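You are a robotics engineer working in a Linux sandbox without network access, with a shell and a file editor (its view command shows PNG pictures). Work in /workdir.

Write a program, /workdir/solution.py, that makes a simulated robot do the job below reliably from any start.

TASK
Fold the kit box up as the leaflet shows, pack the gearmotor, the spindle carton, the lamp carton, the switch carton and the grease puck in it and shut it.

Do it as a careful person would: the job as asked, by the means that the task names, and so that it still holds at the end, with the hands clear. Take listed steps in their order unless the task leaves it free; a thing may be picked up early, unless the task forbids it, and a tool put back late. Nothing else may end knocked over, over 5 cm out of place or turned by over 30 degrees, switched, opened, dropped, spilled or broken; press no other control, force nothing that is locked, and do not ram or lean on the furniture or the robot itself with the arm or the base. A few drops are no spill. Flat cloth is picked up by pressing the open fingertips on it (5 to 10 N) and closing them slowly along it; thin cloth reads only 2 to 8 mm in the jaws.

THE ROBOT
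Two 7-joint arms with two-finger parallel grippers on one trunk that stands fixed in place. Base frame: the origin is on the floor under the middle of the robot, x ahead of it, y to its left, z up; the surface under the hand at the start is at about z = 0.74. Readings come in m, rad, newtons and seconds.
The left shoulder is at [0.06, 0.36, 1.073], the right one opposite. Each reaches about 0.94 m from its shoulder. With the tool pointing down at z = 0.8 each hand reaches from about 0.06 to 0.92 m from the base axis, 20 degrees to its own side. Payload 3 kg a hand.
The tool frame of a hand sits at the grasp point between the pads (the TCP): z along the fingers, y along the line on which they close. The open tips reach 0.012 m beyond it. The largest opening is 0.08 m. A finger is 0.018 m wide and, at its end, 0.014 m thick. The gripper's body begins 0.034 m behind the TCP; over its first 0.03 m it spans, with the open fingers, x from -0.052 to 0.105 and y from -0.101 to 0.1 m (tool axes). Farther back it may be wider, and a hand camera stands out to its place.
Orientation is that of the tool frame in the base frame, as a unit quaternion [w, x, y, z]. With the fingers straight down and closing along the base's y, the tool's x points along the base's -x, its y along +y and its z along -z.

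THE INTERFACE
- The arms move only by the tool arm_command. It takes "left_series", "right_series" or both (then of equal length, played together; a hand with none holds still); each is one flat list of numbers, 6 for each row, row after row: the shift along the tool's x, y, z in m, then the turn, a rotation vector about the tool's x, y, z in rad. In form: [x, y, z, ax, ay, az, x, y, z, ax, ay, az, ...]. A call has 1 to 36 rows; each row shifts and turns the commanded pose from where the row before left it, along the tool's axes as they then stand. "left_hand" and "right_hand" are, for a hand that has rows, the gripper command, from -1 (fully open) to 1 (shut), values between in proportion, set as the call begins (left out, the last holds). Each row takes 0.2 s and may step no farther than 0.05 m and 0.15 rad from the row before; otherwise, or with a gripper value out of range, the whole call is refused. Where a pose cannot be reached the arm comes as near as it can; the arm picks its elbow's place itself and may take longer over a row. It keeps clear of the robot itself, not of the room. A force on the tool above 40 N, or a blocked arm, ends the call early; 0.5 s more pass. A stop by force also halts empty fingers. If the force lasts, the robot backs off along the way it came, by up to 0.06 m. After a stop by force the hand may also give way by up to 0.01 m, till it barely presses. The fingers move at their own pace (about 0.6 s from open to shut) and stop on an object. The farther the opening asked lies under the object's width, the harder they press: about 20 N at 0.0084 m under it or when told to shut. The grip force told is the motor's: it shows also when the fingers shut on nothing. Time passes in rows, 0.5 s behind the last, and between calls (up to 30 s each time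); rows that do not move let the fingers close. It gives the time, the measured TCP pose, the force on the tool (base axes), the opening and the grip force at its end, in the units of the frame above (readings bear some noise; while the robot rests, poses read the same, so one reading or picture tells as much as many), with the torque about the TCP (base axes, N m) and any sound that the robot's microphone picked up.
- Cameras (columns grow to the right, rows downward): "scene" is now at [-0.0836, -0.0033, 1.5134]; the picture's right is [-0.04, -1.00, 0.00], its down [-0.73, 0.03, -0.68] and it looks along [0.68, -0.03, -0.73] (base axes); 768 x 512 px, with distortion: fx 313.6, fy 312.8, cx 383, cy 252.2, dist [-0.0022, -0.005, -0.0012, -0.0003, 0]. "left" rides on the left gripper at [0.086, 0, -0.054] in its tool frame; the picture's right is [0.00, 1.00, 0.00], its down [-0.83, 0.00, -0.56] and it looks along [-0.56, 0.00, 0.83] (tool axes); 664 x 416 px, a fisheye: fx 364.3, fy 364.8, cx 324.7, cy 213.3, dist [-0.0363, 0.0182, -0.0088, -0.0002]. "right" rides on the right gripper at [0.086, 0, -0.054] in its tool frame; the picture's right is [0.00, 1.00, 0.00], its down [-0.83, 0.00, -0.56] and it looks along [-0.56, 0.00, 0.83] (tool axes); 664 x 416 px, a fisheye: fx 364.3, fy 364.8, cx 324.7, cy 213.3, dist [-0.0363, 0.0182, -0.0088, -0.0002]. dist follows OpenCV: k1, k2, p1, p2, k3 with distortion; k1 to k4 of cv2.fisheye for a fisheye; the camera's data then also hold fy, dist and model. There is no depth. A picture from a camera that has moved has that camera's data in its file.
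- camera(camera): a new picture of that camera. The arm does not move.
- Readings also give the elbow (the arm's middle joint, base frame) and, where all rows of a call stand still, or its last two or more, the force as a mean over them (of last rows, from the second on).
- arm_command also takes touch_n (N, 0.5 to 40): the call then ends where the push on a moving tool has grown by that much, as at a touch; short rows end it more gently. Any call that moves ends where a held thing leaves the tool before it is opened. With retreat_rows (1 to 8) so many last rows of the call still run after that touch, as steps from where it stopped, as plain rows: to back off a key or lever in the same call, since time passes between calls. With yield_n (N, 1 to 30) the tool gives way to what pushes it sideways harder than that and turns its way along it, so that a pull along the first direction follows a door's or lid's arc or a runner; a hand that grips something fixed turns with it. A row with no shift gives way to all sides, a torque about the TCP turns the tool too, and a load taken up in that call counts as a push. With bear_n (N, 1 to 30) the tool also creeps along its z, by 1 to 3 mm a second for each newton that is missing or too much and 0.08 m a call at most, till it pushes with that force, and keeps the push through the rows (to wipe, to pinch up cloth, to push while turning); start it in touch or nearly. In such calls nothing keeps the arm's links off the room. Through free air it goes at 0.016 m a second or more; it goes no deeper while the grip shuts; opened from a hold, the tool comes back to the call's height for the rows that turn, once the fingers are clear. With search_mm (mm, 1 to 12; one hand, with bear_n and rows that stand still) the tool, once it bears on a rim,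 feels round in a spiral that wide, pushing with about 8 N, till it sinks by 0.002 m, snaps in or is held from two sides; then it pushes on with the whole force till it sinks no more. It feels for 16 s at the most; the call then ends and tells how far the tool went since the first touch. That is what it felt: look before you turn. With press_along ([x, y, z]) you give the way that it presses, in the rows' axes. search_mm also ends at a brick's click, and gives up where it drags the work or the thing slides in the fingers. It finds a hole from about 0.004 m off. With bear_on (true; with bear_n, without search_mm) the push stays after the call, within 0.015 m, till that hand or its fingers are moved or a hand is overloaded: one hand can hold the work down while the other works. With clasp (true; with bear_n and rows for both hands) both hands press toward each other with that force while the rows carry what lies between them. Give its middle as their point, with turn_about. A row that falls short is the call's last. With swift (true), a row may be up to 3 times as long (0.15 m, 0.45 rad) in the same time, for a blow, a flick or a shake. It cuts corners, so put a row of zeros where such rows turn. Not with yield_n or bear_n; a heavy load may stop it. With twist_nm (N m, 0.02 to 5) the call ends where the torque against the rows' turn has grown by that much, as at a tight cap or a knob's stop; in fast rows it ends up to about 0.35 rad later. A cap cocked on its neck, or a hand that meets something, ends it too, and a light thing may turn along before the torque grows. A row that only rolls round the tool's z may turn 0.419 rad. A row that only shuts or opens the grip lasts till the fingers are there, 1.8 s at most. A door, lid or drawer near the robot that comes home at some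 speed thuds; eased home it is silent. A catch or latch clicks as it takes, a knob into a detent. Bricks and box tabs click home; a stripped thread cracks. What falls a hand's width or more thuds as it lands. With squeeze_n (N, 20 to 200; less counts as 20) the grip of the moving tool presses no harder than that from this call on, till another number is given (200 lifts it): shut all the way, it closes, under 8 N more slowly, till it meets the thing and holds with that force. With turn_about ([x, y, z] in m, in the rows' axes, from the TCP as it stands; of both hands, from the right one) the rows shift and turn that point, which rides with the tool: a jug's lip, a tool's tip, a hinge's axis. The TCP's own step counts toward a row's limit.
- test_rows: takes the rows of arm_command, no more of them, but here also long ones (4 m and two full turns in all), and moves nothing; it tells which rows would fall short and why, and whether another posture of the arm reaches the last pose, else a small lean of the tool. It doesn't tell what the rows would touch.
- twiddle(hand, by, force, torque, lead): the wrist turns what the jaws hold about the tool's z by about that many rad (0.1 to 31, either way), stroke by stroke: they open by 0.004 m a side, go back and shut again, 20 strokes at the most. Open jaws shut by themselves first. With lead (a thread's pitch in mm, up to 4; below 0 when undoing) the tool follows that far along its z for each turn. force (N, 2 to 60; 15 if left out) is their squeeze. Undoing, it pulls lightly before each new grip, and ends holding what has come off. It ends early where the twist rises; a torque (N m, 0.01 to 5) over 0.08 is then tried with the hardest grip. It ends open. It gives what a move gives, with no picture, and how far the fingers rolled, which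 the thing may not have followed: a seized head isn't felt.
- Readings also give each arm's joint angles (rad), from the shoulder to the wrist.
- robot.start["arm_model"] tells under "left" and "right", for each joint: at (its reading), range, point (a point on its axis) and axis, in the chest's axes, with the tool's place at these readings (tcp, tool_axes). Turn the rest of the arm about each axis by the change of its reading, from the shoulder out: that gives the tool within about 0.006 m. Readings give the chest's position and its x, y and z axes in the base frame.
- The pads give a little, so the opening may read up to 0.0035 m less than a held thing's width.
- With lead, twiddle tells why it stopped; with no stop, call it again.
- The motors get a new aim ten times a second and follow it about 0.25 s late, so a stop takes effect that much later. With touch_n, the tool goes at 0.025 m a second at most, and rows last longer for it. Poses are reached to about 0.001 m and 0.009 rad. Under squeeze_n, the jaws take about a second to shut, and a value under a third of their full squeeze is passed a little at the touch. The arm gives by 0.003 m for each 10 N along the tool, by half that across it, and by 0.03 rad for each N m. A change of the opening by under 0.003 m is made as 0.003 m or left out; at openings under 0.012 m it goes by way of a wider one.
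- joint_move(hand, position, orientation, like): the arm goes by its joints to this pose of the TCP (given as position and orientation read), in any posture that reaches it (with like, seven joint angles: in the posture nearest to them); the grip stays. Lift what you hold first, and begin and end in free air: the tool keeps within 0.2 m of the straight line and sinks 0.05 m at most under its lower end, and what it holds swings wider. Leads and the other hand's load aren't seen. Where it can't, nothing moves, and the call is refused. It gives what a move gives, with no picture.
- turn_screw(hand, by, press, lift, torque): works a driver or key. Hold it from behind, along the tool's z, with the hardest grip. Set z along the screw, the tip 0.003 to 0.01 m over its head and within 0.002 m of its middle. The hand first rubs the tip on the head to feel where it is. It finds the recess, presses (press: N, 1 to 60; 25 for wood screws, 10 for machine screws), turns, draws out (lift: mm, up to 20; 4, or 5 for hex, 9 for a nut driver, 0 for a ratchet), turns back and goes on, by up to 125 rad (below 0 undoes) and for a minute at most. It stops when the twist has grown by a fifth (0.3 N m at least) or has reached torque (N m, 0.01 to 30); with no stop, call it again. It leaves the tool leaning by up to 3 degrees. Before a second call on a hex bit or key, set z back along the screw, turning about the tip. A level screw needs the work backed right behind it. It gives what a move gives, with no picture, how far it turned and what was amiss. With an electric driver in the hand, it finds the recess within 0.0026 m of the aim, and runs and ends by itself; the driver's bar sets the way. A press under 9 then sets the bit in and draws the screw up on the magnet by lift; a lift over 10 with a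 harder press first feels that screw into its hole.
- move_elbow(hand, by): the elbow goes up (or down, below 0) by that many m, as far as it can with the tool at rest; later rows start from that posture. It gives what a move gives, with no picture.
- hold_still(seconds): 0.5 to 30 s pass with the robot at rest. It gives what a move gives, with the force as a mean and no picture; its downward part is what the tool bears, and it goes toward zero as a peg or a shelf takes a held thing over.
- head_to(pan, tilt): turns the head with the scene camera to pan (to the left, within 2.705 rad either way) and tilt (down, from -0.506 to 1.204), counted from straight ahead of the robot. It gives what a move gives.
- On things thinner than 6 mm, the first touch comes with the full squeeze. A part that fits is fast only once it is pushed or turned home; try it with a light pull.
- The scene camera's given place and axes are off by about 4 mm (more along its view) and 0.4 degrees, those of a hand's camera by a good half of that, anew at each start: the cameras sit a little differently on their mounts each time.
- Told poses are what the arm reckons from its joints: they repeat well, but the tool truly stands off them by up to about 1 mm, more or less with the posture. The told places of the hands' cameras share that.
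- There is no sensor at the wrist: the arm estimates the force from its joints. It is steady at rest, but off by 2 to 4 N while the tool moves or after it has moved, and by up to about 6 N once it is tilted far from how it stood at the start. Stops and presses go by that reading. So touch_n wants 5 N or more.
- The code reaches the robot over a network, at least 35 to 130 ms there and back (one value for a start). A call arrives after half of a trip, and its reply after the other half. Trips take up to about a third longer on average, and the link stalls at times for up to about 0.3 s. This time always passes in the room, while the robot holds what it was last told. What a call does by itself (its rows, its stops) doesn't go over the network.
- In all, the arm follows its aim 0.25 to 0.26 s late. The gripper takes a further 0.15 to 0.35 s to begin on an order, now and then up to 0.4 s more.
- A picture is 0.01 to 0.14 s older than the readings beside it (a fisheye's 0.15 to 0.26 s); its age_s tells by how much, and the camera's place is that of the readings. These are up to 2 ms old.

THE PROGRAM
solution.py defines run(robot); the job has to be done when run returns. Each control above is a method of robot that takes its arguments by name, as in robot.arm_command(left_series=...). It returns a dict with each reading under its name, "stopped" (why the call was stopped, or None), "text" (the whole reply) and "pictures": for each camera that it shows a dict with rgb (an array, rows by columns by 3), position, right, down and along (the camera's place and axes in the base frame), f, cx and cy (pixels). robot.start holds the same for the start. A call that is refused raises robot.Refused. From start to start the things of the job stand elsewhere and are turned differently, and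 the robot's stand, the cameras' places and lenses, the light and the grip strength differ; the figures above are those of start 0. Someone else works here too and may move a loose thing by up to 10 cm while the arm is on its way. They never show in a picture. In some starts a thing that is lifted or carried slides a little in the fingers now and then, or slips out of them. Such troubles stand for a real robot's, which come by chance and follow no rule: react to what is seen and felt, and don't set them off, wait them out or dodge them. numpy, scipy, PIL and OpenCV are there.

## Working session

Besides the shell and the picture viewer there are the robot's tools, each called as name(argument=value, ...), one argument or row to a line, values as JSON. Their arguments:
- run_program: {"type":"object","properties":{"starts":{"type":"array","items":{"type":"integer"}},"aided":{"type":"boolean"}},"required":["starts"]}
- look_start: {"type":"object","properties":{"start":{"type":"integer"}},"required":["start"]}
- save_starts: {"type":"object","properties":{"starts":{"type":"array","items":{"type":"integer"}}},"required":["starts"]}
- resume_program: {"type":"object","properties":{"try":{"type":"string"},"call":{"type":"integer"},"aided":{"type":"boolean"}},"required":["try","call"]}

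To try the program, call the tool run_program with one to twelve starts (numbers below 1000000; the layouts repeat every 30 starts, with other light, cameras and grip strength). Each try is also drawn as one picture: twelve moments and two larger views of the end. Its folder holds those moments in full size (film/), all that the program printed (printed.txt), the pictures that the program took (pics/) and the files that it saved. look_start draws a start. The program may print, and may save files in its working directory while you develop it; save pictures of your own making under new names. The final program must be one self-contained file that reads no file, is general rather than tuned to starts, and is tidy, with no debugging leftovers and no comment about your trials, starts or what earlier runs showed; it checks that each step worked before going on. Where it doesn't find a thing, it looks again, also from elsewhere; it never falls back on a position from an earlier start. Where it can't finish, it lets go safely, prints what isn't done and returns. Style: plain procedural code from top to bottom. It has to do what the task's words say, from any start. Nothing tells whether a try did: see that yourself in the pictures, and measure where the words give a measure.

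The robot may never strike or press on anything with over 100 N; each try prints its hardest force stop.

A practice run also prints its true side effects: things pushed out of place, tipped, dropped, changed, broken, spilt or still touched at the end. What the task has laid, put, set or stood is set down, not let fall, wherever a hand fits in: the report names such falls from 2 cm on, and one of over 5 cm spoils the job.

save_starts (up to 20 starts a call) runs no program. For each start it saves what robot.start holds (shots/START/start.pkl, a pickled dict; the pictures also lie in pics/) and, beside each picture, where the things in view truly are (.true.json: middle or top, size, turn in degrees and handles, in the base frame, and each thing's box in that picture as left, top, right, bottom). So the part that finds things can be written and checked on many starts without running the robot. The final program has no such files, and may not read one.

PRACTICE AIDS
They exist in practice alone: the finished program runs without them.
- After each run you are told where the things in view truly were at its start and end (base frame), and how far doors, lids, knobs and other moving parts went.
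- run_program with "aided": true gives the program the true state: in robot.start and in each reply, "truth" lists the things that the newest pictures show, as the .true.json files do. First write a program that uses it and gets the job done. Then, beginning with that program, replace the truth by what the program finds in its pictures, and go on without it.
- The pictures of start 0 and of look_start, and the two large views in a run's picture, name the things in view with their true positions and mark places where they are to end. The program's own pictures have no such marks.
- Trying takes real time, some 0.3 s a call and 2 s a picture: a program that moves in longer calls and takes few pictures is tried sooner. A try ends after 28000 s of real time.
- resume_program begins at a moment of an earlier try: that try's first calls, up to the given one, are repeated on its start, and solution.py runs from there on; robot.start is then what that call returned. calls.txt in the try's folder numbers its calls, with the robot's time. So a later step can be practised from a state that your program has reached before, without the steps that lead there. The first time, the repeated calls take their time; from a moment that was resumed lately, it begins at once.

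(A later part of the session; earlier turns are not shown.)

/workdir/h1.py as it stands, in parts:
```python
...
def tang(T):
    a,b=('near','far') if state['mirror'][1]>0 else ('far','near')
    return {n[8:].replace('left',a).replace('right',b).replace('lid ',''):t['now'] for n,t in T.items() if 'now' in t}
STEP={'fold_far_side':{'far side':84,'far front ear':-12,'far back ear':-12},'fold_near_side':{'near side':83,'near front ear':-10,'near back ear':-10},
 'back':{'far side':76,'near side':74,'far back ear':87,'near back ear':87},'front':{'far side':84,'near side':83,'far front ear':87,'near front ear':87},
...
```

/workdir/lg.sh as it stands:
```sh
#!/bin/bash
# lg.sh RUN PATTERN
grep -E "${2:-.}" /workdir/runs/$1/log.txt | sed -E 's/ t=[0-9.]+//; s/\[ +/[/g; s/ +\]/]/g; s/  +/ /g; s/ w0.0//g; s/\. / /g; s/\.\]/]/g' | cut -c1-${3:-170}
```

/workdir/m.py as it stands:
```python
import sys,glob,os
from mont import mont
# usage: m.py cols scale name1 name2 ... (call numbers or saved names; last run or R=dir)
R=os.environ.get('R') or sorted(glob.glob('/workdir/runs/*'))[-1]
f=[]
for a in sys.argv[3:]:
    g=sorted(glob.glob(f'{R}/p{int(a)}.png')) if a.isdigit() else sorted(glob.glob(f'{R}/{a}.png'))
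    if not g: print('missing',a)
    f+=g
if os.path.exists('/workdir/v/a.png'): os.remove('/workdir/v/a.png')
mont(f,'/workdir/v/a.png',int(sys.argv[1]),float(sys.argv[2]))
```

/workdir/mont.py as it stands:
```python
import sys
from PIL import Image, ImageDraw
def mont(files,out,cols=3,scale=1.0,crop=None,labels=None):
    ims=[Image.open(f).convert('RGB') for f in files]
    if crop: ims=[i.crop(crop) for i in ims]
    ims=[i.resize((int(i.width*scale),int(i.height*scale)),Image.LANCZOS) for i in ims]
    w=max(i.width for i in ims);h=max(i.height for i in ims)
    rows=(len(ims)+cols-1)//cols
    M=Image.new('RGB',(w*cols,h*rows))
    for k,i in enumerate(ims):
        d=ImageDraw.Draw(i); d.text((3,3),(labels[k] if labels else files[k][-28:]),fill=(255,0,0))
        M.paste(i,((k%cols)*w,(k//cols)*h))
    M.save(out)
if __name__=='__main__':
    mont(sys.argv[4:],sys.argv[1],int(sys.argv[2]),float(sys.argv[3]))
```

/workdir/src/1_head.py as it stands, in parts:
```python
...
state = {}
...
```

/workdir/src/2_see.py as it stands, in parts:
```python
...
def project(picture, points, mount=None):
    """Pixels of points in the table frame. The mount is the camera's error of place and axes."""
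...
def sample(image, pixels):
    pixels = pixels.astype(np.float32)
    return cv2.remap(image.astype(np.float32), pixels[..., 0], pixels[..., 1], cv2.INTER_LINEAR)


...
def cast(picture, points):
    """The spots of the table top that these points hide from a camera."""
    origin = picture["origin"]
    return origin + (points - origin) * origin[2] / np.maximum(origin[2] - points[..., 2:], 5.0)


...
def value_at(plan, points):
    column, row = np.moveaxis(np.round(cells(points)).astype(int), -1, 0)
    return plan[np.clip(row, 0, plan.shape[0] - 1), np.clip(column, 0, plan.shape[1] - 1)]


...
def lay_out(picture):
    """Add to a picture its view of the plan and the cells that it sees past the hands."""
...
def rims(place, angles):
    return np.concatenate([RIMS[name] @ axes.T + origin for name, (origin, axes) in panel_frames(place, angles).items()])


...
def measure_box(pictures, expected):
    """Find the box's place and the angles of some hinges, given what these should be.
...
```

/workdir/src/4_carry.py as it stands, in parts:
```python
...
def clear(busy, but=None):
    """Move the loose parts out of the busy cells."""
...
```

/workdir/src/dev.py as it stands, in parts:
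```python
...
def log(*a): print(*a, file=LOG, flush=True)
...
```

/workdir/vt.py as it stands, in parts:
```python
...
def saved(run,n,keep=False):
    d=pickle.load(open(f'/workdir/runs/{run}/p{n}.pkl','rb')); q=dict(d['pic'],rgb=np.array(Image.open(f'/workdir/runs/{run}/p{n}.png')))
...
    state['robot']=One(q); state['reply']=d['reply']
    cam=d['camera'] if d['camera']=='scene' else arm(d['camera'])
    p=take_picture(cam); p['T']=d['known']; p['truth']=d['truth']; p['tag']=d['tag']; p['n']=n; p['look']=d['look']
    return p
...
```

```bash
cd /workdir && ls runs | tail -12; ./lg.sh 076_start121 'ASTRAY|BOX|STOP|NOT' 200 | head -70
```

```text
072_start102
073_start103
074_start84
075_start84
076_start121
076_start125
076_start126
076_start132
076_start133
076_start136
076_start138
076_start140
ASTRAY 1.5 left [-0.9 -1.9 0.1]
[13] pick_up:918 l:[245.7 306.1 34.4] F[0 -1 1] w58.1 STOP stopped in row 8 (right hand): the force on the tool changed by as much as was asked; the commanded 
ASTRAY 1.5 left [-0.1 2.4 -1.6]
[39] set_down:940 r:[-248.5 -273.9 20.1] F[0 -1 0] w40.7 g13 STOP stopped in row 4 (left hand): the force on the tool changed by as much as was asked; the commanded p 
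[52] set_down:940 r:[-36.5 -367.4 16.9] F[-1 -1 1] w49.1 g14 STOP stopped in row 4 (left hand): the force on the tool changed by as much as was asked; the commanded p 
ASTRAY 1.5 right [-1.6 0.3 -0.3]
BOX q1.00 [539.7 -108.2 -0] err [-2.3 -0.2 -0] 
BOX q1.00 [548.5 -110.7 -0.3] err [-2.5 0.3 -0.3] 
ASTRAY 1.5 right [0.2 -0.7 -1.3]
BOX q0.99 [547.8 -113.8 -0.9] err [-2.2 -0.8 0.1] fs=84/84 ffe=-13/-14 fbe=-14/-14
BOX q0.93 [550.3 -113 -1.7] err [-1.7 -1 0.3] ns=83/83 nfe=-10/-11 nbe=-10/-11
[141] sweep_ear:1141 l:[-62.6 110 40.9] F[0 0 1] STOP stopped in row 19 (left hand): the force on the tool passed its limit at 40 N (the readings are from 
ASTRAY 1.5 left [-1.8 0.2 -0.4]
BOX q0.93 [554.1 -118.7 -2.1] err [-1.9 -0.7 -0.1] fs=78/78 ns=70/69 fbe=86/85 nbe=90/89
ASTRAY 1.5 right [-0.2 1.7 -1.4]
BOX q0.86 [546.5 -95.6 -0.5] err [-1.5 -0.6 -0.5] 
ASTRAY 1.5 right [-0.5 -1.1 0.9]
BOX q0.93 [548.1 -95.7 -0.3] err [-1.9 -0.7 -0.3] fs=84/84 ns=83/83 ffe=85/86 nfe=88/88
BOX q0.91 [548.9 -94.9 -0.4] err [-2.1 -0.9 -0.4] fw=22/22
ASTRAY 6 right [0.5 -0.5 7.7]
[228] lock_front_wall:1255 r:[1.7 -96 16.6] F[-1 0 4] w30.4 STOP stopped in row 5 (left hand): the force on the tool passed its limit at 42 N (the readings are from 
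BOX q0.88 [550.1 -95.5 -0.9] err [-2.9 -1.5 0.1] fs=88/89 ns=90/89
BOX q0.88 [549.2 -94.6 -0.7] err [-2.8 -1.6 0.3] fw=97/98
BOX q0.84 [555.8 -95.3 0.1] err [-3.2 -1.3 0.1] nw=96/96
BOX q0.85 [560.4 -97.3 1.1] err [-2.6 -2.3 0.1] flap=61/64
BOX q0.85 [546 -110.6 -0.1] err [-2 -2.6 -0.1] 
BOX q0.75 [546.2 -110 -0.3] err [-2.8 -2 -0.3] bw=24/87 lid=9/5
[357] set_down:940 r:[-37.5 45.6 20.3] F[0 -1 2] w49.1 g14 STOP stopped in row 9 (left hand): the force on the tool changed by as much as was asked; the commanded p 
BOX q0.78 [546.3 -110.2 -0.3] err [-2.7 -2.2 -0.3] 
ASTRAY 1.5 right [-0.7 1.5 0.7]
ASTRAY 1.5 right [-0.3 -2.6 -0.5]
BOX q0.75 [546.3 -110.5 -0.3] err [-2.7 -2.5 -0.3] 
ASTRAY 1.5 right [-0.5 1.5 0.2]
ASTRAY 1.5 left [1.3 -1 0.6]
BOX q0.76 [546.4 -110.4 -0.3] err [-2.6 -2.4 -0.3] 
BOX q0.76 [546.4 -109.9 -0.3] err [-2.6 -1.9 -0.3] 
[441] set_down:940 r:[4.4 -36.1 23.2] F[1 0 2] w40.7 g13 STOP stopped in row 9 (left hand): the force on the tool changed by as much as was asked; the commanded p 
BOX q0.78 [546.5 -110.3 -0.3] err [-2.5 -2.3 -0.3] 
BOX q0.71 [545.4 -110.4 -0.1] err [0.4 -1.4 -0.1] bw=88/88 lid=90/94
```

```bash
cd /workdir && ./lg.sh 076_start133 'ASTRAY|STOP|NOT' 220 | head -40; echo; ./lg.sh 076_start125 'ASTRAY|BOX|STOP|NOT' 200 | head -40; python3 -m pyflakes --version; python3 -m pycodestyle --version
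```

```text
[55] set_down:940 r:[-268.5 -210.1 29.3] F[-1 -2 1] w33.3 g11 STOP stopped in row 3 (right hand): the force on the tool changed by as much as was asked; the commanded 
ASTRAY 1.5 right [-0.1 -0.2 2.4]
ASTRAY 1.5 right [-0.1 -0.2 -2]
ASTRAY 1.5 left [0.6 -1.2 1.2]
[162] roll_front_wall:1220 r:[1.8 -97.2 54] F[-1 -1 6] w44.0 STOP stopped in row 12 (right hand): the force on the tool passed its limit at 42 N (the readings are fro 
[165] lock_front_wall:1244 l:[-4.2 164.6 16] F[0 1 5] w79.5 r:[-0.1 -99.8 23.8] F[1 -3 3] w9.0 g38 STOP stopped in row 1 (left hand): the force on the tool passed its limit at 40 N (the readings are from 
ASTRAY 6 right [1.1 0.1 8.6]
[172] lock_front_wall:1255 r:[1.9 -95.3 16.5] F[-2 0 5] w30.2 STOP stopped in row 5 (right hand): the force on the tool passed its limit at 44 N (the readings are from 
[263] set_down:940 l:[-36.3 45.5 21.6] F[-1 -1 1] w48.5 g21 STOP stopped in row 6 (left hand): the force on the tool changed by as much as was asked; the commanded p 
ASTRAY 1.5 left [-1 1 -1.3]
[279] carry:819 r:[40.6 39.2 55.7] F[-1 -2 0] w50.8 STOP stopped in row 18 (right hand): the held thing left the tool; the commanded pose is now the measured 
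[315] set_down:940 r:[-57.7 -40.1 21.4] F[-2 -2 1] w33.8 g11 STOP stopped in row 9 (right hand): the force on the tool changed by as much as was asked; the commanded 
ASTRAY 1.5 right [0.4 1.4 0.6]
[354] shut_lid:1327 r:[1.5 -67.2 85.1] F[0 -4 6] w79.8 STOP stopped in row 21 (right hand): the force on the tool passed its limit at 46 N (the readings are fro 
[355] shut_lid:1327 l:[-0.1 131.5 171.9] F[0 0 1] w80.0 r:[3.2 -67.6 84.8] F[0 -2 7] w79.8 STOP stopped in row 6 (right hand): the force on the tool passed its limit at 44 N (the readings are from 
[356] shut_lid:1327 l:[-0.1 131.5 171.9] F[1 -1 0] w80.0 r:[5.1 -67.5 84.7] F[1 -1 7] w79.5 STOP stopped in row 6 (right hand): the force on the tool passed its limit at 47 N (the readings are from 
[357] shut_lid:1327 l:[-0.1 131.6 171.9] F[1 -1 0] w80.0 r:[6.9 -68 84.8] F[0 -3 10] w79.5 STOP stopped in row 6 (right hand): the force on the tool passed its limit at 47 N (the readings are from 
ASTRAY 1.5 right [-1.5 -1 -1.8]

BOX q1.00 [582.5 -110.1 0.3] err [-0.5 0.9 0.3] 
ASTRAY 1.5 right [0.9 -0.7 1.7]
ASTRAY 1.5 right [-1.6 0.8 -0.4]
BOX q0.97 [581.4 -112 -1] err [-0.6 1 0] fs=84/85 ffe=-18/-20 fbe=-18/-20
BOX q0.96 [584.4 -112.1 -1.3] err [-0.6 0.9 -0.3] ns=84/83 nfe=-8/-11 nbe=-10/-11
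ASTRAY 1.5 left [0.5 -0 1.8]
ASTRAY 1.5 left [-1 1.1 -1.9]
BOX q0.94 [588.5 -114.6 -1.8] err [-0.5 1.4 0.2] fs=80/78 ns=67/66 fbe=86/86 nbe=88/89
ASTRAY 1.5 right [-0.3 -0.3 1.6]
BOX q0.95 [590.7 -112.6 -1.5] err [-0.3 0.4 -0.5] fs=85/86 ns=84/83 ffe=86/86 nfe=-2/88
BOX q0.95 [591.4 -113 -1.4] err [0.4 1 -0.4] fs=86/86 ns=84/83 ffe=90/90 nfe=92/92
BOX q0.94 [592.1 -111.7 -1.4] err [0.1 1.3 -0.4] fw=21/22
ASTRAY 6 right [1.9 -1.9 8.4]
[153] lock_front_wall:1255 r:[2.6 -97.4 17] F[-1 1 5] w30.1 STOP stopped in row 5 (right hand): the force on the tool passed its limit at 43 N (the readings are from 
BOX q0.83 [591.8 -110.6 -2] err [-1.2 0.4 -0] fs=88/89 ns=90/89
BOX q0.84 [591.7 -108.6 -1.5] err [-1.3 0.4 -0.5] fw=98/97
BOX q0.79 [600.1 -109.5 -0.5] err [-0.9 0.5 -0.5] nw=6/97
BOX q0.88 [581.7 -109.7 0] err [-1.3 0.3 0] 
BOX q0.81 [581.8 -110 -0] err [-1.2 1 -0] nw=102/102
BOX q0.79 [587.1 -111.9 0.8] err [-0.9 -0.9 -0.2] flap=64/65
ASTRAY 1.5 right [1.4 0.6 0.3]
BOX q0.76 [588.4 -111.5 0.8] err [-0.6 -0.5 -0.2] bw=30/89 lid=-3/1
ASTRAY 1.5 right [-1.1 0.6 0.9]
ASTRAY 1.5 right [0.1 -1.8 -1.5]
BOX q0.78 [588.4 -111.3 0.8] err [-0.6 -0.3 -0.2] 
BOX q0.77 [588.6 -111.3 0.8] err [-0.4 -0.3 -0.2] 
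ASTRAY 1.5 left [-1.7 -0.7 0.6]
ASTRAY 1.5 right [1.1 1.5 1]
BOX q0.78 [588.6 -111.4 0.8] err [-0.4 -0.4 -0.2] 
ASTRAY 1.5 right [-1.3 -1.3 -0.4]
[342] set_down:940 r:[-50.7 -39.6 21.9] F[1 -1 2] w33.6 g12 STOP stopped in row 9 (right hand): the force on the tool changed by as much as was asked; the commanded 
BOX q0.78 [588.6 -111.5 0.9] err [-0.4 -0.5 -0.1] 
BOX q0.80 [588.8 -111.3 0.8] err [-0.2 -0.3 -0.2] 
ASTRAY 1.5 left [1.2 1.5 -1.1]
BOX q0.82 [585.4 -110.2 0.9] err [0.4 0.8 -0.1] bw=90/88 lid=90/94
python3.13: No module named pyflakes
python3.13: No module named pycodestyle
```

```bash
cd /workdir && ./lg.sh 076_start133 . 230 | sed -n '/^\[27[5-9]\]/,/^\[29[0]\]/p'; echo ...; ./lg.sh 076_start133 . 230 | tail -42; ls runs/076_start133 | head -20; ls runs/076_start133/film
```

```text
[275] pick_up:917 r:[84.4 -306.6 69.3] F[-1 -2 1] w80.0 
[276] pick_up:918 r:[84.8 -306.7 24.8] F[-1 -3 1] w80.0 
[278] pick_up:919 r:[84.6 -306.7 24.5] F[-1 -3 1] w53.0 g10 
[279] carry:819 r:[40.6 39.2 55.7] F[-1 -2 0] w50.8 STOP stopped in row 18 (right hand): the held thing left the tool; the commanded pose is now the measured 
[280] set_down:945 r:[40.1 39 55.7] F[-1 -1 1] w61.7 
[281] set_down:950 r:[40 38.8 130.4] F[0 -2 0] w61.7 
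PART spindl right True [643.4 -110.8 90.5] err [-1.6 1.2 0.5]
[283] inspect:1389 l:[1.1 341.5 234.9] F[-1 0 1] w79.5 r:[-5.1 -168.3 234.2] F[-1 -1 1] w61.7 
[284] inspect:1389 l:[0.9 342 235] F[-1 -1 1] w79.5 r:[-5.1 -168.3 234.2] F[-1 -1 1] w79.8 
BOX q0.79 [598.5 -111.5 0.6] err [-2.5 0.5 -0.4] 
[288] park:848 l:[-142.7 533.2 349.8] F[0 -3 -1] w79.5 
[289] pick_up:908 r:[97.1 -405.9 96.2] F[-1 -2 1] w55.8 
PART lamp c right True [702.7 -514.8 179] err [-0.3 1.2 0]
[291] pick_up:917 r:[99.3 -404.4 66.6] F[0 -2 1] w55.8 
[292] pick_up:918 r:[99.9 -404.6 21.6] F[-1 -2 2] w55.8 
[294] pick_up:919 r:[99.8 -404.7 21.7] F[-1 -2 2] w31.5 g11 
[295] carry:819 r:[-8.9 -48.1 96.9] F[-2 -1 1] w31.5 g11 
[296] set_down:939 r:[-8.2 -47.9 64.9] F[-1 -1 2] w31.5 g11 
[297] set_down:940 r:[-8.6 -47.5 24.6] F[-1 0 4] w31.5 g11 
[298] set_down:945 r:[-8.6 -47.8 23.6] F[0 -1 1] w40.5 
[299] set_down:950 r:[-8.9 -47.7 98.9] F[0 -1 1] w40.5 
PART lamp c right True [589.4 -155.2 91.5] err [-1.6 4.8 0.5]
[301] inspect:1389 l:[1.5 341.2 234.5] F[1 1 3] w79.5 r:[-4.9 -168.5 234.7] F[-1 -2 0] w40.5 
[302] inspect:1389 l:[1.4 341.5 234.6] F[1 1 3] w79.5 r:[-4.9 -168.4 234.6] F[-1 -2 0] w80.0 
BOX q0.79 [598.5 -111.5 0.6] err [-2.5 0.5 -0.4] 
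[306] park:848 l:[-142.8 532.4 349.4] F[0 -2 1] w79.5 
[307] pick_up:908 r:[-98.7 -305.3 93.4] F[-2 -2 1] w58.0 
PART switch right True [504.2 -417.1 109.5] err [-0.8 0.9 -0.5]
[309] pick_up:917 r:[-97.8 -304.2 63.6] F[-3 0 2] w58.0 
[310] pick_up:918 r:[-97.5 -304 18.8] F[-2 -1 1] w58.0 
[312] pick_up:919 r:[-97.6 -304.1 18.7] F[-2 -1 0] w33.8 g12 
[313] carry:819 r:[-57.3 -40.1 94.4] F[-2 -3 1] w33.8 g12 
[314] set_down:939 r:[-57.8 -40.4 61.3] F[-2 -2 1] w33.8 g12 
[315] set_down:940 r:[-57.7 -40.1 21.4] F[-2 -2 1] w33.8 g11 STOP stopped in row 9 (right hand): the force on the tool changed by as much as was asked; the commanded 
[316] set_down:945 r:[-57.8 -40.1 21.4] F[-2 -2 2] w41.8 
[317] set_down:950 r:[-57.7 -40.1 96] F[-1 -2 0] w41.8 
PART switch right False
[319] inspect:1389 l:[1.2 340.4 235] F[0 1 1] w79.5 r:[-3.9 -167.1 235.6] F[-1 -2 0] w41.8 
ASTRAY 1.5 right [0.4 1.4 0.6]
[320] inspect:1389 l:[0.9 341.2 235.1] F[0 1 1] w79.5 r:[-4.8 -169 234.6] F[0 -2 0] w79.8 
[321] inspect:1389 joint_move r:[-4.5 -168.5 235.5] F[-2 -2 0] w79.8 q[0.22 0.1 -0.07 2.21 0.01 0.83 -1.43] from [0.92 0.14 -0.78 2.21 0.13 0.84 -1.52] 
BOX q0.78 [598.4 -111.5 0.6] err [-2.6 0.5 -0.4] 
[325] park:848 r:[-152.2 -306.7 350.6] F[-1 -1 2] w79.8 
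[326] pick_up:908 l:[183.1 447.2 95.3] F[1 0 2] w65.5 
PART grease left True [776.9 337.2 5.4] err [-0.1 1.2 0]
[328] pick_up:917 l:[183.4 446.5 65.6] F[-1 0 2] w65.5 
[329] pick_up:918 l:[182.9 446.2 20.3] F[0 -1 2] w65.5 
[331] pick_up:919 l:[182.8 446.3 20.3] F[0 -1 2] w40.5 g22 
[332] carry:819 l:[31.5 48.3 83.5] F[-1 1 0] w40.5 g22 
[333] set_down:939 l:[31 48.3 62.2] F[0 -1 2] w40.5 g23 
[334] set_down:940 l:[31.4 48.1 23.2] F[0 0 1] w40.5 g22 
[335] set_down:945 l:[31.2 48.3 22.9] F[0 0 1] w50.5 
[336] set_down:950 l:[31.2 48.3 97.4] F[0 -1 1] w50.5 
PART grease left True [630 -65.7 6] err [1 -0.7 0]
[338] inspect:1389 l:[2.1 341.5 234.8] F[0 0 0] w50.5 r:[-4.9 -167.7 235.1] F[-2 -2 1] w79.8 
[339] inspect:1389 l:[2.1 341.6 234.7] F[0 0 0] w80.0 r:[-4.9 -167.7 235.1] F[-2 -2 1] w79.8 
BOX q0.78 [598.4 -111.5 0.6] err [-2.6 0.5 -0.4] 
[343] shut_lid:1313 l:[-0 397.5 48.1] F[0 -1 0] r:[0.7 -123.9 32.7] F[-2 -2 1] w79.8 
[344] shut_lid:1314 r:[-0 -115.7 31.5] F[-1 -3 0] w79.8 
[345] shut_lid:1315 l:[-0.3 111.3 109.3] F[1 2 -1] 
[346] shut_lid:1317 l:[0.2 78.1 91.6] F[2 1 4] 
[347] shut_lid:1318 l:[-0.1 78 92] F[1 1 2] w80.0 
[348] shut_lid:1319 r:[0.1 -181.3 82.9] F[0 -2 0] w79.8 
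[349] shut_lid:1320 l:[0.2 75.8 65.7] F[0 0 2] w80.0 
[350] shut_lid:1321 r:[-0 -95.8 80.5] F[1 -4 -1] w79.8 
[351] shut_lid:1322 l:[0.6 76.3 49.2] F[-3 3 12] w80.0 r:[0.2 -98.8 65.5] F[0 -3 0] w79.8 
[352] shut_lid:1323 l:[0.7 76.2 49.1] F[-1 1 10] w80.0 r:[-0.4 -124.8 81.2] F[-1 -1 0] w79.8 
[353] shut_lid:1324 l:[-0.6 132.2 171.2] F[0 -1 0] w80.0 
[354] shut_lid:1327 r:[1.5 -67.2 85.1] F[0 -4 6] w79.8 STOP stopped in row 21 (right hand): the force on the tool passed its limit at 46 N (the readings are fro 
[355] shut_lid:1327 l:[-0.1 131.5 171.9] F[0 0 1] w80.0 r:[3.2 -67.6 84.8] F[0 -2 7] w79.8 STOP stopped in row 6 (right hand): the force on the tool passed its limit at 44 N (the readings are from 
[356] shut_lid:1327 l:[-0.1 131.5 171.9] F[1 -1 0] w80.0 r:[5.1 -67.5 84.7] F[1 -1 7] w79.5 STOP stopped in row 6 (right hand): the force on the tool passed its limit at 47 N (the readings are from 
[357] shut_lid:1327 l:[-0.1 131.6 171.9] F[1 -1 0] w80.0 r:[6.9 -68 84.8] F[0 -3 10] w79.5 STOP stopped in row 6 (right hand): the force on the tool passed its limit at 47 N (the readings are from 
[358] shut_lid:1328 r:[-1.5 -67.1 171.1] F[0 -2 0] w79.8 
[359] inspect:1389 l:[1.7 341 234.9] F[-1 -1 1] w80.0 r:[-5.7 -169.4 233.2] F[-1 -2 0] w79.8 
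ASTRAY 1.5 right [-1.5 -1 -1.8]
[360] inspect:1389 l:[1.7 340.9 234.8] F[-1 -1 1] w80.0 r:[-4.4 -168.7 235.4] F[0 -2 1] w79.8 
[361] pic scene TRUE lid=86 flap=90 fbe=89 bw=87
BOX q0.87 [589.6 -108.1 0.4] err [-1.4 1.9 0.4] bw=88/87 lid=84/86
PART gearmo scene False
PART gearmo left False
PART gearmo right False
PART spindl scene False
PART spindl left False
PART spindl right False
PART lamp c scene False
PART lamp c left False
PART lamp c right False
PART switch scene False
PART switch left False
PART switch right False
PART grease scene False
PART grease left False
PART grease right False
[364] shut_lid:1313 l:[0.3 397.1 46.9] F[0 0 0] r:[0.4 -123.7 31.5] F[0 -2 0] w79.8 
[365] shut_lid:1314 r:[0.2 -114.7 31.7] F[-1 -4 1] w79.8 
[366] shut_lid:1315 l:[0.3 110.9 108.7] F[0 0 -1] 
[367] shut_lid:1317 l:[-0 76.9 91.2] F[-1 -1 0] 
[368] shut_lid:1318 l:[-0.2 77.3 91.2] F[-1 -1 -1] w80.0 
[369] shut_lid:1319 r:[-0.2 -180.5 82.5] F[0 -2 0] w79.8 
[370] shut_lid:1320 l:[0.4 75.4 78.4] F[-9 2 28] w78.5 
[371] shut_lid:1321 r:[0.4 -97.1 81.5] F[-1 -8 1] w79.8 
[372] shut_lid:1322 l:[0.4 76.1 46.9] F[-2 2 8] w80.0 r:[-0.1 -98.9 64.7] F[-1 -5 0] w79.8 
[373] shut_lid:1323 l:[-0.4 75.2 44.5] F[0 0 -1] w80.0 r:[-0.3 -125.2 80.5] F[-1 -1 0] w79.8 
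[374] shut_lid:1324 l:[-0.2 130.9 170.8] F[0 0 0] w80.0 
[375] shut_lid:1327 r:[0.4 -66 61.1] F[-1 -1 2] w79.8 
[376] shut_lid:1328 r:[-0.4 -66.8 172.6] F[-1 -1 1] w79.8 
[377] inspect:1389 l:[9 337.7 235.1] F[0 0 0] w80.0 r:[4.2 -172.7 235] F[-2 -2 2] w79.8 
[378] inspect:1389 l:[9 337.6 235.2] F[-1 0 0] w80.0 r:[4.2 -172.9 234.9] F[-2 -2 2] w79.8 
[379] inspect:1389 joint_move r:[5.2 -172.1 235] F[-1 -1 1] w79.8 q[0.2 0.1 -0.05 2.2 0.01 0.84 -1.43] from [0.61 0.11 -0.47 2.21 0.07 0.83 -1.48] 
[380] pic scene TRUE lid=93 flap=86
BOX q0.72 [591.2 -106.8 -0] err [0.2 3.2 -0] bw=86/88 lid=92/93
PART gearmo scene False
PART gearmo left False
PART gearmo right False
PART spindl scene False
PART spindl left False
PART spindl right False
PART lamp c scene False
PART lamp c left False
PART lamp c right False
PART switch scene False
PART switch left False
PART switch right False
PART grease scene False
PART grease left False
PART grease right False
[383] withdraw:1553 l:[5 336.3 235.1] F[-1 -1 0] w80.0 r:[4.8 -173.1 235] F[-1 -1 1] w79.8 
[384] withdraw:1554 l:[-142.1 526.2 349.9] F[1 -1 2] w80.0 r:[-141.2 -313 349.9] F[0 0 1] w79.8 
[385] withdraw:1554 l:[-141.6 526 349.9] F[0 -1 2] w80.0 r:[-141.3 -313.1 349.8] F[0 0 1] w79.8 
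...
PART switch scene False
PART switch left False
PART switch right False
PART grease scene False
PART grease left False
PART grease right False
[364] shut_lid:1313 l:[0.3 397.1 46.9] F[0 0 0] r:[0.4 -123.7 31.5] F[0 -2 0] w79.8 
[365] shut_lid:1314 r:[0.2 -114.7 31.7] F[-1 -4 1] w79.8 
[366] shut_lid:1315 l:[0.3 110.9 108.7] F[0 0 -1] 
[367] shut_lid:1317 l:[-0 76.9 91.2] F[-1 -1 0] 
[368] shut_lid:1318 l:[-0.2 77.3 91.2] F[-1 -1 -1] w80.0 
[369] shut_lid:1319 r:[-0.2 -180.5 82.5] F[0 -2 0] w79.8 
[370] shut_lid:1320 l:[0.4 75.4 78.4] F[-9 2 28] w78.5 
[371] shut_lid:1321 r:[0.4 -97.1 81.5] F[-1 -8 1] w79.8 
[372] shut_lid:1322 l:[0.4 76.1 46.9] F[-2 2 8] w80.0 r:[-0.1 -98.9 64.7] F[-1 -5 0] w79.8 
[373] shut_lid:1323 l:[-0.4 75.2 44.5] F[0 0 -1] w80.0 r:[-0.3 -125.2 80.5] F[-1 -1 0] w79.8 
[374] shut_lid:1324 l:[-0.2 130.9 170.8] F[0 0 0] w80.0 
[375] shut_lid:1327 r:[0.4 -66 61.1] F[-1 -1 2] w79.8 
[376] shut_lid:1328 r:[-0.4 -66.8 172.6] F[-1 -1 1] w79.8 
[377] inspect:1389 l:[9 337.7 235.1] F[0 0 0] w80.0 r:[4.2 -172.7 235] F[-2 -2 2] w79.8 
[378] inspect:1389 l:[9 337.6 235.2] F[-1 0 0] w80.0 r:[4.2 -172.9 234.9] F[-2 -2 2] w79.8 
[379] inspect:1389 joint_move r:[5.2 -172.1 235] F[-1 -1 1] w79.8 q[0.2 0.1 -0.05 2.2 0.01 0.84 -1.43] from [0.61 0.11 -0.47 2.21 0.07 0.83 -1.48] 
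[380] pic scene TRUE lid=93 flap=86
BOX q0.72 [591.2 -106.8 -0] err [0.2 3.2 -0] bw=86/88 lid=92/93
PART gearmo scene False
PART gearmo left False
PART gearmo right False
PART spindl scene False
PART spindl left False
PART spindl right False
PART lamp c scene False
PART lamp c left False
PART lamp c right False
PART switch scene False
PART switch left False
PART switch right False
PART grease scene False
PART grease left False
PART grease right False
[383] withdraw:1553 l:[5 336.3 235.1] F[-1 -1 0] w80.0 r:[4.8 -173.1 235] F[-1 -1 1] w79.8 
[384] withdraw:1554 l:[-142.1 526.2 349.9] F[1 -1 2] w80.0 r:[-141.2 -313 349.9] F[0 0 1] w79.8 
[385] withdraw:1554 l:[-141.6 526 349.9] F[0 -1 2] w80.0 r:[-141.3 -313.1 349.8] F[0 0 1] w79.8 
calls.txt
film
film.png
joints.txt
log.txt
p107.pkl
p107.png
p108.pkl
p108.png
p109.pkl
p109.png
p11.pkl
p11.png
p122.pkl
p122.png
p123.pkl
p123.png
p124.pkl
p124.png
p14.pkl
00_0s.png
01_39s.png
02_78s.png
03_127s.png
04_177s.png
05_274s.png
06_356s.png
07_478s.png
08_555s.png
09_655s.png
10_727s.png
11_802s.png
```

```bash
cd /workdir && cat h1.py; cat vt.py; ./lg.sh 076_start125 'pic|BOX' 150 | head -30
```

```text
"""hinge vision on saved inspections: h1.py RUN.."""
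import sys,time; from vt import *
def sh(n): return ''.join(w[0] for w in n.split()) if ' ' in n else n
def tang(T):
    a,b=('near','far') if state['mirror'][1]>0 else ('far','near')
    return {n[8:].replace('left',a).replace('right',b).replace('lid ',''):t['now'] for n,t in T.items() if 'now' in t}
STEP={'fold_far_side':{'far side':84,'far front ear':-12,'far back ear':-12},'fold_near_side':{'near side':83,'near front ear':-10,'near back ear':-10},
 'back':{'far side':76,'near side':74,'far back ear':87,'near back ear':87},'front':{'far side':84,'near side':83,'far front ear':87,'near front ear':87},
 'raise':{'front wall':22},'roll':{'far side':89,'near side':89},'fwing':{'far wing':97},'nwing':{'near wing':96},'flap':{'flap':63},'bw':{'back wall':26,'lid':1},'shut':{'back wall':88,'lid':93},'':{}}
import vt
fit_box0=vt.fit_box; Q=[]
def fb(p,r=(12,6,3),calibrate=False):
    q=fit_box0(p,r,calibrate)
    if list(r)==[3]: Q.append(round(float(q),2))
    return q
vt.fit_box=fb
for run in sys.argv[1:]:
    ns=sorted(int(f.split('/p')[-1][:-4]) for f in glob.glob(f'runs/{run}/p*.pkl')); log=open(f'runs/{run}/log.txt').read().split('\n'); last=0
    for n in ns:
        p=saved(run,n)
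        if not(p['tag'].startswith('inspect') and p['camera']=='scene'): continue
        P=[lay_out(p)]+[lay_out(saved(run,n+k,True)) for k in(1,2)]; T=P[2]['T']; A=tang(T); m=state['mirror'][1]; b=T['kit box']
        tb=np.array([b['centre'][0]*1e3,b['centre'][1]*1e3*m,b['yaw'] if m>0 else wrap(180-b['yaw'])])
        tags=' '.join(l.split()[1] for l in log if l.startswith('[') and last<int(l[1:l.index(']')])<n); last=n; old=dict(state['angles']); g=lambda k:old.get(k,0)
        step='shut' if 'shut_lid' in tags else 'bw' if 'raise_back' in tags else 'roll' if 'roll_front' in tags else 'raise' if 'raise_front' in tags else 'front' if 'nudge' in tags else 'back' if 'sweep_ear' in tags else '' if 'fold_panel' not in tags else \
            'fold_far_side' if g('far side')<76 and g('near side')<20 else 'fold_near_side' if g('far back ear')<30 else 'fwing' if g('far wing')<88 else 'nwing' if g('near wing')<88 else 'flap'
        if g('back wall')>80 and step=='': state['angles']['back wall']=A['back wall']
        if step=='shut': state['angles']['flap']=86
        Q.clear()
        t=time.time(); q=measure_box(P,STEP[step]); t=time.time()-t
        print(run[:3]+run[9:],n,step,Q,'d',(state['box']-tb).round(1),' '.join(f"{sh(k)}={state['angles'][k]:.0f}/{A.get(k,0):.0f}" for k in STEP[step]),'%.1fs'%t,flush=True)
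"""offline vision helpers"""
import glob,pickle,json,os,numpy as np,cv2
from PIL import Image
for f in sorted(glob.glob('/workdir/src/[0-9]_*.py')): exec(compile(open(f).read(),f,'exec'))
np.set_printoptions(precision=2,suppress=True,linewidth=200)
class One:
    def __init__(s,p): s.p=p
    def camera(s,camera): return {'pictures':{camera:s.p}}
def shot(n,cam='scene'):
    r=pickle.load(open(f'/workdir/shots/{n}/start.pkl','rb')); R=One(r['pictures'][cam]); R.start=r; begin(R)
    p=take_picture(cam); p['T']={t['name']:t for t in json.load(open(f'/workdir/shots/{n}/pics/000_{cam}.true.json'))['things']}
    return p
def saved(run,n,keep=False):
    d=pickle.load(open(f'/workdir/runs/{run}/p{n}.pkl','rb')); q=dict(d['pic'],rgb=np.array(Image.open(f'/workdir/runs/{run}/p{n}.png')))
    if not keep: state.clear(); state.update(d['state']); state.setdefault('dropped',set())
    state['robot']=One(q); state['reply']=d['reply']
    cam=d['camera'] if d['camera']=='scene' else arm(d['camera'])
    p=take_picture(cam); p['T']=d['known']; p['truth']=d['truth']; p['tag']=d['tag']; p['n']=n; p['look']=d['look']
    return p
def show(ims,cols,scale=1,f='/workdir/v/a.png'):
    ims=[np.clip(i,0,255).astype(np.uint8) for i in ims]; ims=[np.dstack([i]*3) if i.ndim==2 else i for i in ims]
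    ims=[cv2.resize(i,None,fx=scale,fy=scale,interpolation=cv2.INTER_AREA if scale<1 else cv2.INTER_CUBIC) for i in ims]
    h=max(i.shape[0] for i in ims); w=max(i.shape[1] for i in ims); rows=-(-len(ims)//cols); M=np.zeros((rows*h,cols*w,3),np.uint8)
    for k,i in enumerate(ims): M[k//cols*h:k//cols*h+i.shape[0],k%cols*w:k%cols*w+i.shape[1]]=i
    Image.fromarray(M).save(f)
[9] pick_up:908 r:[-151.6 -358 99.3] F[1 1 1] w80.1 
[11] pick_up:917 r:[-149.7 -359.2 69.9] F[1 1 1] w80.1 
[12] pick_up:918 r:[-149.9 -359.2 25.1] F[2 1 2] w80.1 
[14] pick_up:919 r:[-149.9 -359.3 25.3] F[2 1 2] w53.2 g9 
BOX q1.00 [582.5 -110.1 0.3] err [-0.5 0.9 0.3] 
[54] pic scene TRUE ffe=-20 fs=85 fbe=-20
BOX q0.97 [581.4 -112 -1] err [-0.6 1 0] fs=84/85 ffe=-18/-20 fbe=-18/-20
[70] pic scene TRUE nfe=-11 ns=83 nbe=-11
BOX q0.96 [584.4 -112.1 -1.3] err [-0.6 0.9 -0.3] ns=84/83 nfe=-8/-11 nbe=-10/-11
[85] pic scene TRUE ns=66 nbe=89 fs=78 fbe=86
BOX q0.94 [588.5 -114.6 -1.8] err [-0.5 1.4 0.2] fs=80/78 ns=67/66 fbe=86/86 nbe=88/89
[104] pic scene TRUE nfe=88 ns=83 ffe=86 fs=86
BOX q0.95 [590.7 -112.6 -1.5] err [-0.3 0.4 -0.5] fs=85/86 ns=84/83 ffe=86/86 nfe=-2/88
[123] pic scene TRUE nfe=92 ffe=90
BOX q0.95 [591.4 -113 -1.4] err [0.4 1 -0.4] fs=86/86 ns=84/83 ffe=90/90 nfe=92/92
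[137] pic scene TRUE wt=12 fw=22
BOX q0.94 [592.1 -111.7 -1.4] err [0.1 1.3 -0.4] fw=21/22
[160] pic scene TRUE nfe=90 iw=89 wt=90 fw=89
[162] pic right TRUE ns=89 fs=89
BOX q0.83 [591.8 -110.6 -2] err [-1.2 0.4 -0] fs=88/89 ns=90/89
[176] pic scene TRUE fw=97
BOX q0.84 [591.7 -108.6 -1.5] err [-1.3 0.4 -0.5] fw=98/97
[192] pic scene TRUE nw=97
BOX q0.79 [600.1 -109.5 -0.5] err [-0.9 0.5 -0.5] nw=6/97
BOX q0.88 [581.7 -109.7 0] err [-1.3 0.3 0] 
[218] pic scene TRUE nw=102
BOX q0.81 [581.8 -110 -0] err [-1.2 1 -0] nw=102/102
[234] pic scene TRUE flap=65
BOX q0.79 [587.1 -111.9 0.8] err [-0.9 -0.9 -0.2] flap=64/65
[250] pic scene TRUE bw=89
```

```bash
cd /workdir && time python3 h1.py 076_start125 2>&1 | head -14; R=runs/076_start125 python3 m.py 3 0.8 104 105 106 192 193 194
```

```text
076125 29  [1.0] d [-0.5  0.9  0.3]  0.1s
076125 54 fold_far_side [0.97, 0.76] d [-0.6  1.   0. ] fs=84/85 ffe=-18/-20 fbe=-18/-20 0.3s
076125 70 fold_near_side [0.96, 0.95] d [-0.6  0.9 -0.3] ns=84/83 nfe=-8/-11 nbe=-10/-11 0.3s
076125 85 back [0.94, 0.83] d [-0.5  1.4  0.2] fs=80/78 ns=67/66 fbe=86/86 nbe=88/89 0.4s
076125 104 front [0.95, 0.89] d [-0.3  0.4 -0.5] fs=85/86 ns=84/83 ffe=86/86 nfe=-2/88 0.4s
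076125 123 front [0.95, 0.96] d [ 0.4  1.  -0.4] fs=86/86 ns=84/83 ffe=90/90 nfe=92/92 0.4s
076125 137 raise [0.94, 0.82] d [ 0.1  1.3 -0.4] fw=21/22 0.2s
076125 160 roll [0.83, 0.85] d [-1.2  0.4 -0. ] fs=88/89 ns=90/89 0.3s
076125 176 fwing [0.84, 0.76] d [-1.3  0.4 -0.5] fw=98/97 0.3s
076125 192 nwing [0.7, 0.79] d [-0.9  0.5 -0.5] nw=6/97 0.3s
076125 201  [0.88] d [-1.3  0.3  0. ]  0.1s
076125 218 nwing [0.81, 0.84] d [-1.2  1.  -0. ] nw=102/102 0.3s
076125 234 flap [0.79, 0.7] d [-0.9 -0.9 -0.2] flap=64/65 0.3s
076125 250 bw [0.76, 0.45] d [-0.6 -0.5 -0.2] bw=30/89 lid=-3/1 0.3s
real	0m6.821s
user	0m6.609s
sys	0m0.259s
```

View /workdir/v/a.png

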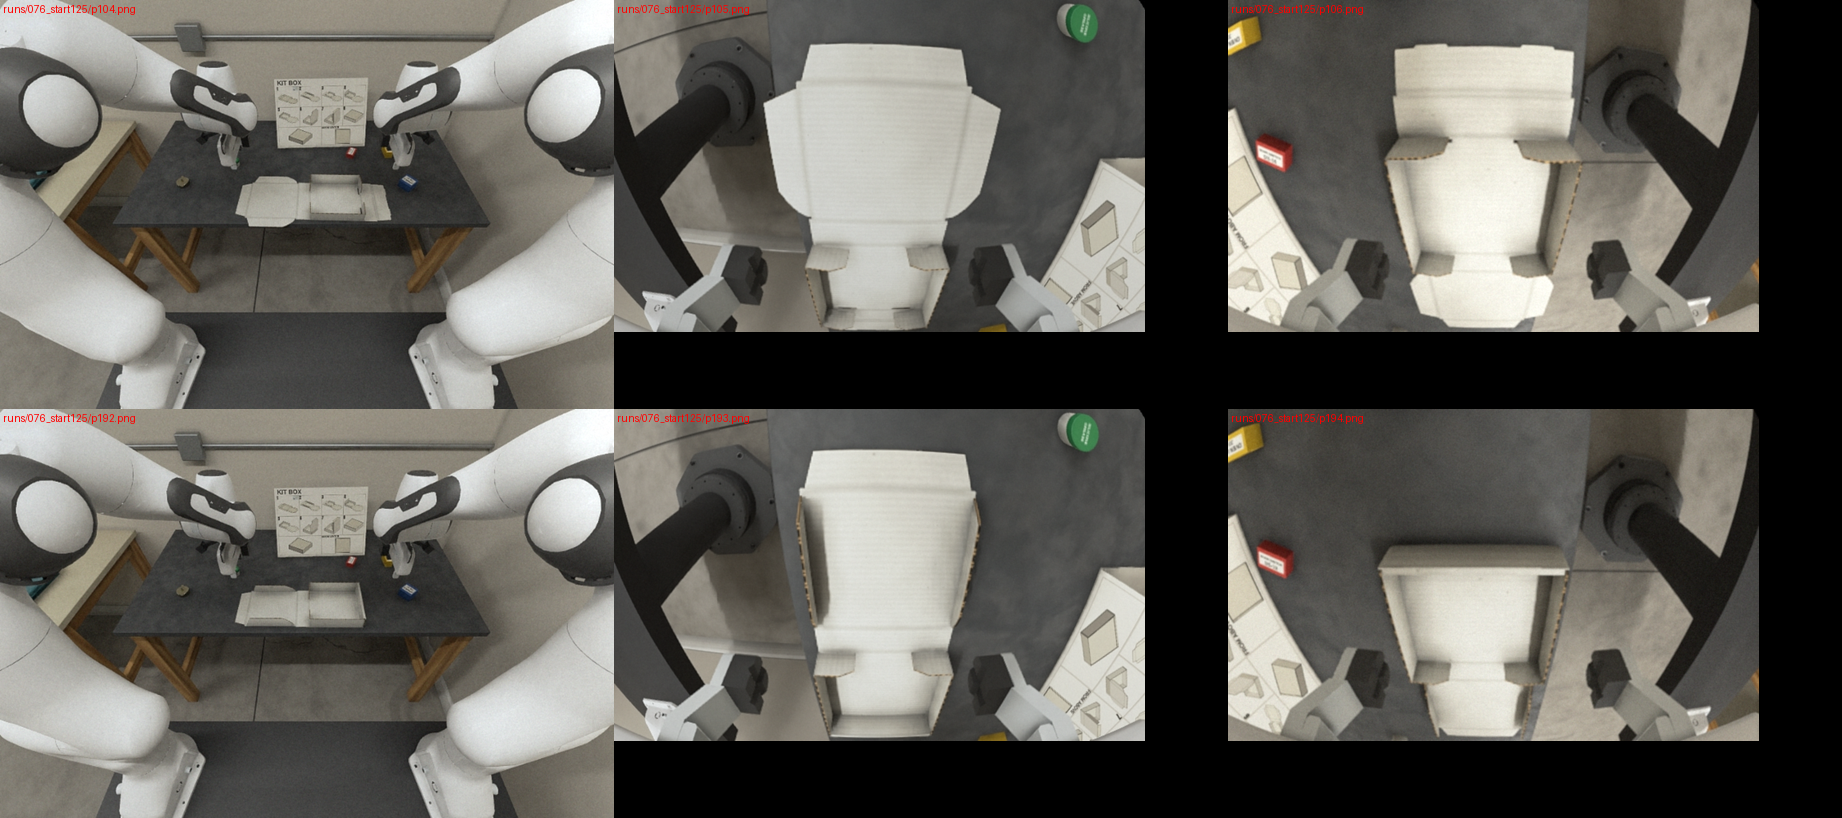

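```bash
cd /workdir && cat > h3.py <<'EOF'
"""compare hypothesis scores on saved inspections (true successes and made-up failures): h3.py RUN.."""
import sys,time; from vt import *
import vt
src=open('h1.py').read(); exec(src[src.index('def sh'):src.index('import vt')])
def edge_score(pictures):
    points = rims(state["box"], state["angles"])[:, 0]
    return sum(((sample(p["edges"], project(p, points[None])) - 0.15) * value_at(p["seen"], cast(p, points))).sum() for p in pictures)
fit_box0=vt.fit_box; Q=[]
def fb(p,r=(12,6,3),calibrate=False):
    q=fit_box0(p,r,calibrate)
    if list(r)==[3]: Q.append((float(q),float(edge_score(p)),dict(state['angles'])))
    return q
vt.fit_box=fb
out=[]
for run in sys.argv[1:]:
    ns=sorted(int(f.split('/p')[-1][:-4]) for f in glob.glob(f'runs/{run}/p*.pkl')); log=open(f'runs/{run}/log.txt').read().split('\n'); last=0; prev=None
    for n in ns:
        p=saved(run,n)
        if not(p['tag'].startswith('inspect') and p['camera']=='scene'): continue
        P=[lay_out(p)]+[lay_out(saved(run,n+k,True)) for k in(1,2)]; T=P[2]['T']; A=tang(T)
        tags=' '.join(l.split()[1] for l in log if l.startswith('[') and last<int(l[1:l.index(']')])<n); last=n; old=dict(state['angles']); g=lambda k:old.get(k,0); box=state['box'].copy()
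        step='shut' if 'shut_lid' in tags else 'bw' if 'raise_back' in tags else 'roll' if 'roll_front' in tags else 'raise' if 'raise_front' in tags else 'front' if 'nudge' in tags else 'back' if 'sweep_ear' in tags else '' if 'fold_panel' not in tags else \
            'fold_far_side' if g('far side')<76 and g('near side')<20 else 'fold_near_side' if g('far back ear')<30 else 'fwing' if g('far wing')<88 else 'nwing' if g('near wing')<88 else 'flap'
        if step not in('','roll'):
            for kind,pics,truth in (('real',P,A),('fake',)+(prev or (None,None))):
                if pics is None: continue
                state['angles']=dict(old); state['box']=box+(np.array([2,-3,0.5]) if kind=='fake' else 0)
                if step=='shut': state['angles']['flap']=86
                Q.clear(); measure_box(pics,STEP[step])
                ok=[all(abs(a.get(k,0)-truth.get(k,0))<14 for k in STEP[step]) for _,_,a in Q[:2]]
                if step=='bw': ok=[(a.get('back wall',0)>10)==(kind=='real') for _,_,a in Q[:2]]
                if step=='shut': ok=[(a.get('back wall',0)+a.get('lid',0)>174)==(kind=='real' and truth['lid']>89) for _,_,a in Q[:2]]
                print(run,n,kind,step,*ok,'%.2f %.2f %.1f %.1f'%(Q[0][0],Q[1][0],Q[0][1],Q[1][1]),flush=True)
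        prev=P,A
EOF
nproc; ls -d runs/07[016]_* runs/068_* | sed 's/runs\///' > /tmp/rl; wc -l /tmp/rl; time (cat /tmp/rl | OMP_NUM_THREADS=1 xargs -P 4 -n 2 python3 h3.py > /tmp/h3.txt 2>/tmp/h3.err); tail -3 /tmp/h3.err; wc -l /tmp/h3.txt
```

```text
2
33 /tmp/rl
642 /tmp/h3.txt
real	2m42.619s
user	5m9.856s
sys	0m6.431s
```

```bash
cd /workdir && cat > h4.py <<'EOF'
import numpy as np, collections
R=[l.split() for l in open('/tmp/h3.txt')]; R=[(r[0],r[1],r[2],r[3],r[4]=='True',r[5]=='True',*map(float,r[6:])) for r in R if len(r)==10]
print(len(R), collections.Counter((r[2],r[4],r[5]) for r in R))
D=[r for r in R if r[4]!=r[5]]
for w in (0,0.001,0.002,0.004,0.008,1):
    for b in (0,0.04,0.08):
        bad=[r for r in D if ((r[6]-r[7])*(w<1)+w*(r[8]-r[9])+b>0)!=r[4]]
        print(w,b,len(bad),collections.Counter((r[2],r[3]) for r in bad))
for r in R:
    if not r[4] and (not r[5]): print('neither',r)
print()
for r in D:
    if not r[4]: print('before right',r[0],r[1],r[2],r[3],'%.2f %.0f'%(r[6]-r[7],r[8]-r[9]))
S=sorted([r for r in D if r[4]],key=lambda r:r[8]-r[9])[:12]
for r in S: print('exp right',r[0],r[1],r[2],r[3],'%.2f %.0f'%(r[6]-r[7],r[8]-r[9]))
EOF
python3 h4.py | cut -c1-200 | head -90
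```

```text
642 Counter({('real', True, False): 303, ('fake', True, True): 302, ('fake', False, True): 16, ('real', True, True): 13, ('real', False, False): 4, ('fake', False, False): 2, ('real', False, True): 1,
0 0 10 Counter({('real', 'nwing'): 6, ('real', 'front'): 2, ('real', 'fold_near_side'): 1, ('fake', 'nwing'): 1})
0 0.04 3 Counter({('real', 'nwing'): 2, ('fake', 'nwing'): 1})
0 0.08 1 Counter({('real', 'nwing'): 1})
0.001 0 8 Counter({('real', 'nwing'): 5, ('real', 'front'): 2, ('fake', 'nwing'): 1})
0.001 0.04 1 Counter({('real', 'nwing'): 1})
0.001 0.08 2 Counter({('fake', 'shut'): 2})
0.002 0 6 Counter({('real', 'nwing'): 3, ('real', 'front'): 2, ('fake', 'nwing'): 1})
0.002 0.04 3 Counter({('fake', 'shut'): 2, ('real', 'nwing'): 1})
0.002 0.08 6 Counter({('fake', 'shut'): 6})
0.004 0 7 Counter({('fake', 'shut'): 4, ('real', 'front'): 2, ('real', 'nwing'): 1})
0.004 0.04 8 Counter({('fake', 'shut'): 7, ('real', 'nwing'): 1})
0.004 0.08 10 Counter({('fake', 'shut'): 10})
0.008 0 12 Counter({('fake', 'shut'): 10, ('real', 'front'): 1, ('real', 'nwing'): 1})
0.008 0.04 11 Counter({('fake', 'shut'): 10, ('real', 'front'): 1})
0.008 0.08 11 Counter({('fake', 'shut'): 11})
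1 0 15 Counter({('fake', 'shut'): 14, ('real', 'front'): 1})
1 0.04 15 Counter({('fake', 'shut'): 14, ('real', 'front'): 1})
1 0.08 15 Counter({('fake', 'shut'): 14, ('real', 'front'): 1})
neither ('068_start73', '216', 'real', 'nwing', False, False, 0.72, 0.76, 77.8, 66.3)
neither ('070_start77', '159', 'real', 'front', False, False, 0.96, 0.88, 57.9, 27.0)
neither ('070_start77', '178', 'fake', 'front', False, False, 0.96, 0.96, 57.9, 58.1)
neither ('071_start118', '247', 'real', 'nwing', False, False, 0.7, 0.73, 84.2, 71.0)
neither ('076_start125', '104', 'real', 'front', False, False, 0.95, 0.89, 59.4, 33.4)
neither ('076_start125', '123', 'fake', 'front', False, False, 0.95, 0.95, 59.4, 60.4)

before right 068_start68 362 fake shut -0.14 33
before right 068_start73 367 fake shut -0.11 28
before right 070_start83 403 fake shut -0.13 40
before right 070_start89 178 real raise -0.18 -1
before right 070_start89 178 fake raise -0.18 -2
before right 070_start82 356 fake shut -0.09 27
before right 070_start88 394 fake shut -0.16 33
before right 071_start118 178 fake raise -0.10 -2
before right 071_start118 452 fake shut -0.19 7
before right 071_start89 404 fake shut -0.17 24
before right 071_start90 419 fake shut -0.14 32
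before right 071_start84 402 fake shut -0.20 19
before right 076_start121 470 fake shut -0.22 36
before right 076_start136 396 fake shut -0.23 14
before right 076_start132 383 fake shut -0.10 35
before right 076_start126 383 fake shut -0.17 26
before right 076_start133 361 fake shut -0.23 14
exp right 070_start77 178 real front -0.03 -2
exp right 076_start125 123 real front -0.01 1
exp right 070_start89 145 real back 0.07 8
exp right 068_start72 217 real flap 0.09 9
exp right 070_start89 164 real front 0.13 9
exp right 076_start125 192 real nwing -0.09 10
exp right 076_start125 218 fake nwing -0.04 11
exp right 076_start138 183 real nwing -0.02 11
exp right 068_start72 107 real back 0.08 11
exp right 076_start140 121 real back 0.08 11
exp right 076_start125 218 real nwing -0.03 11
exp right 070_start77 248 real nwing 0.00 12
```

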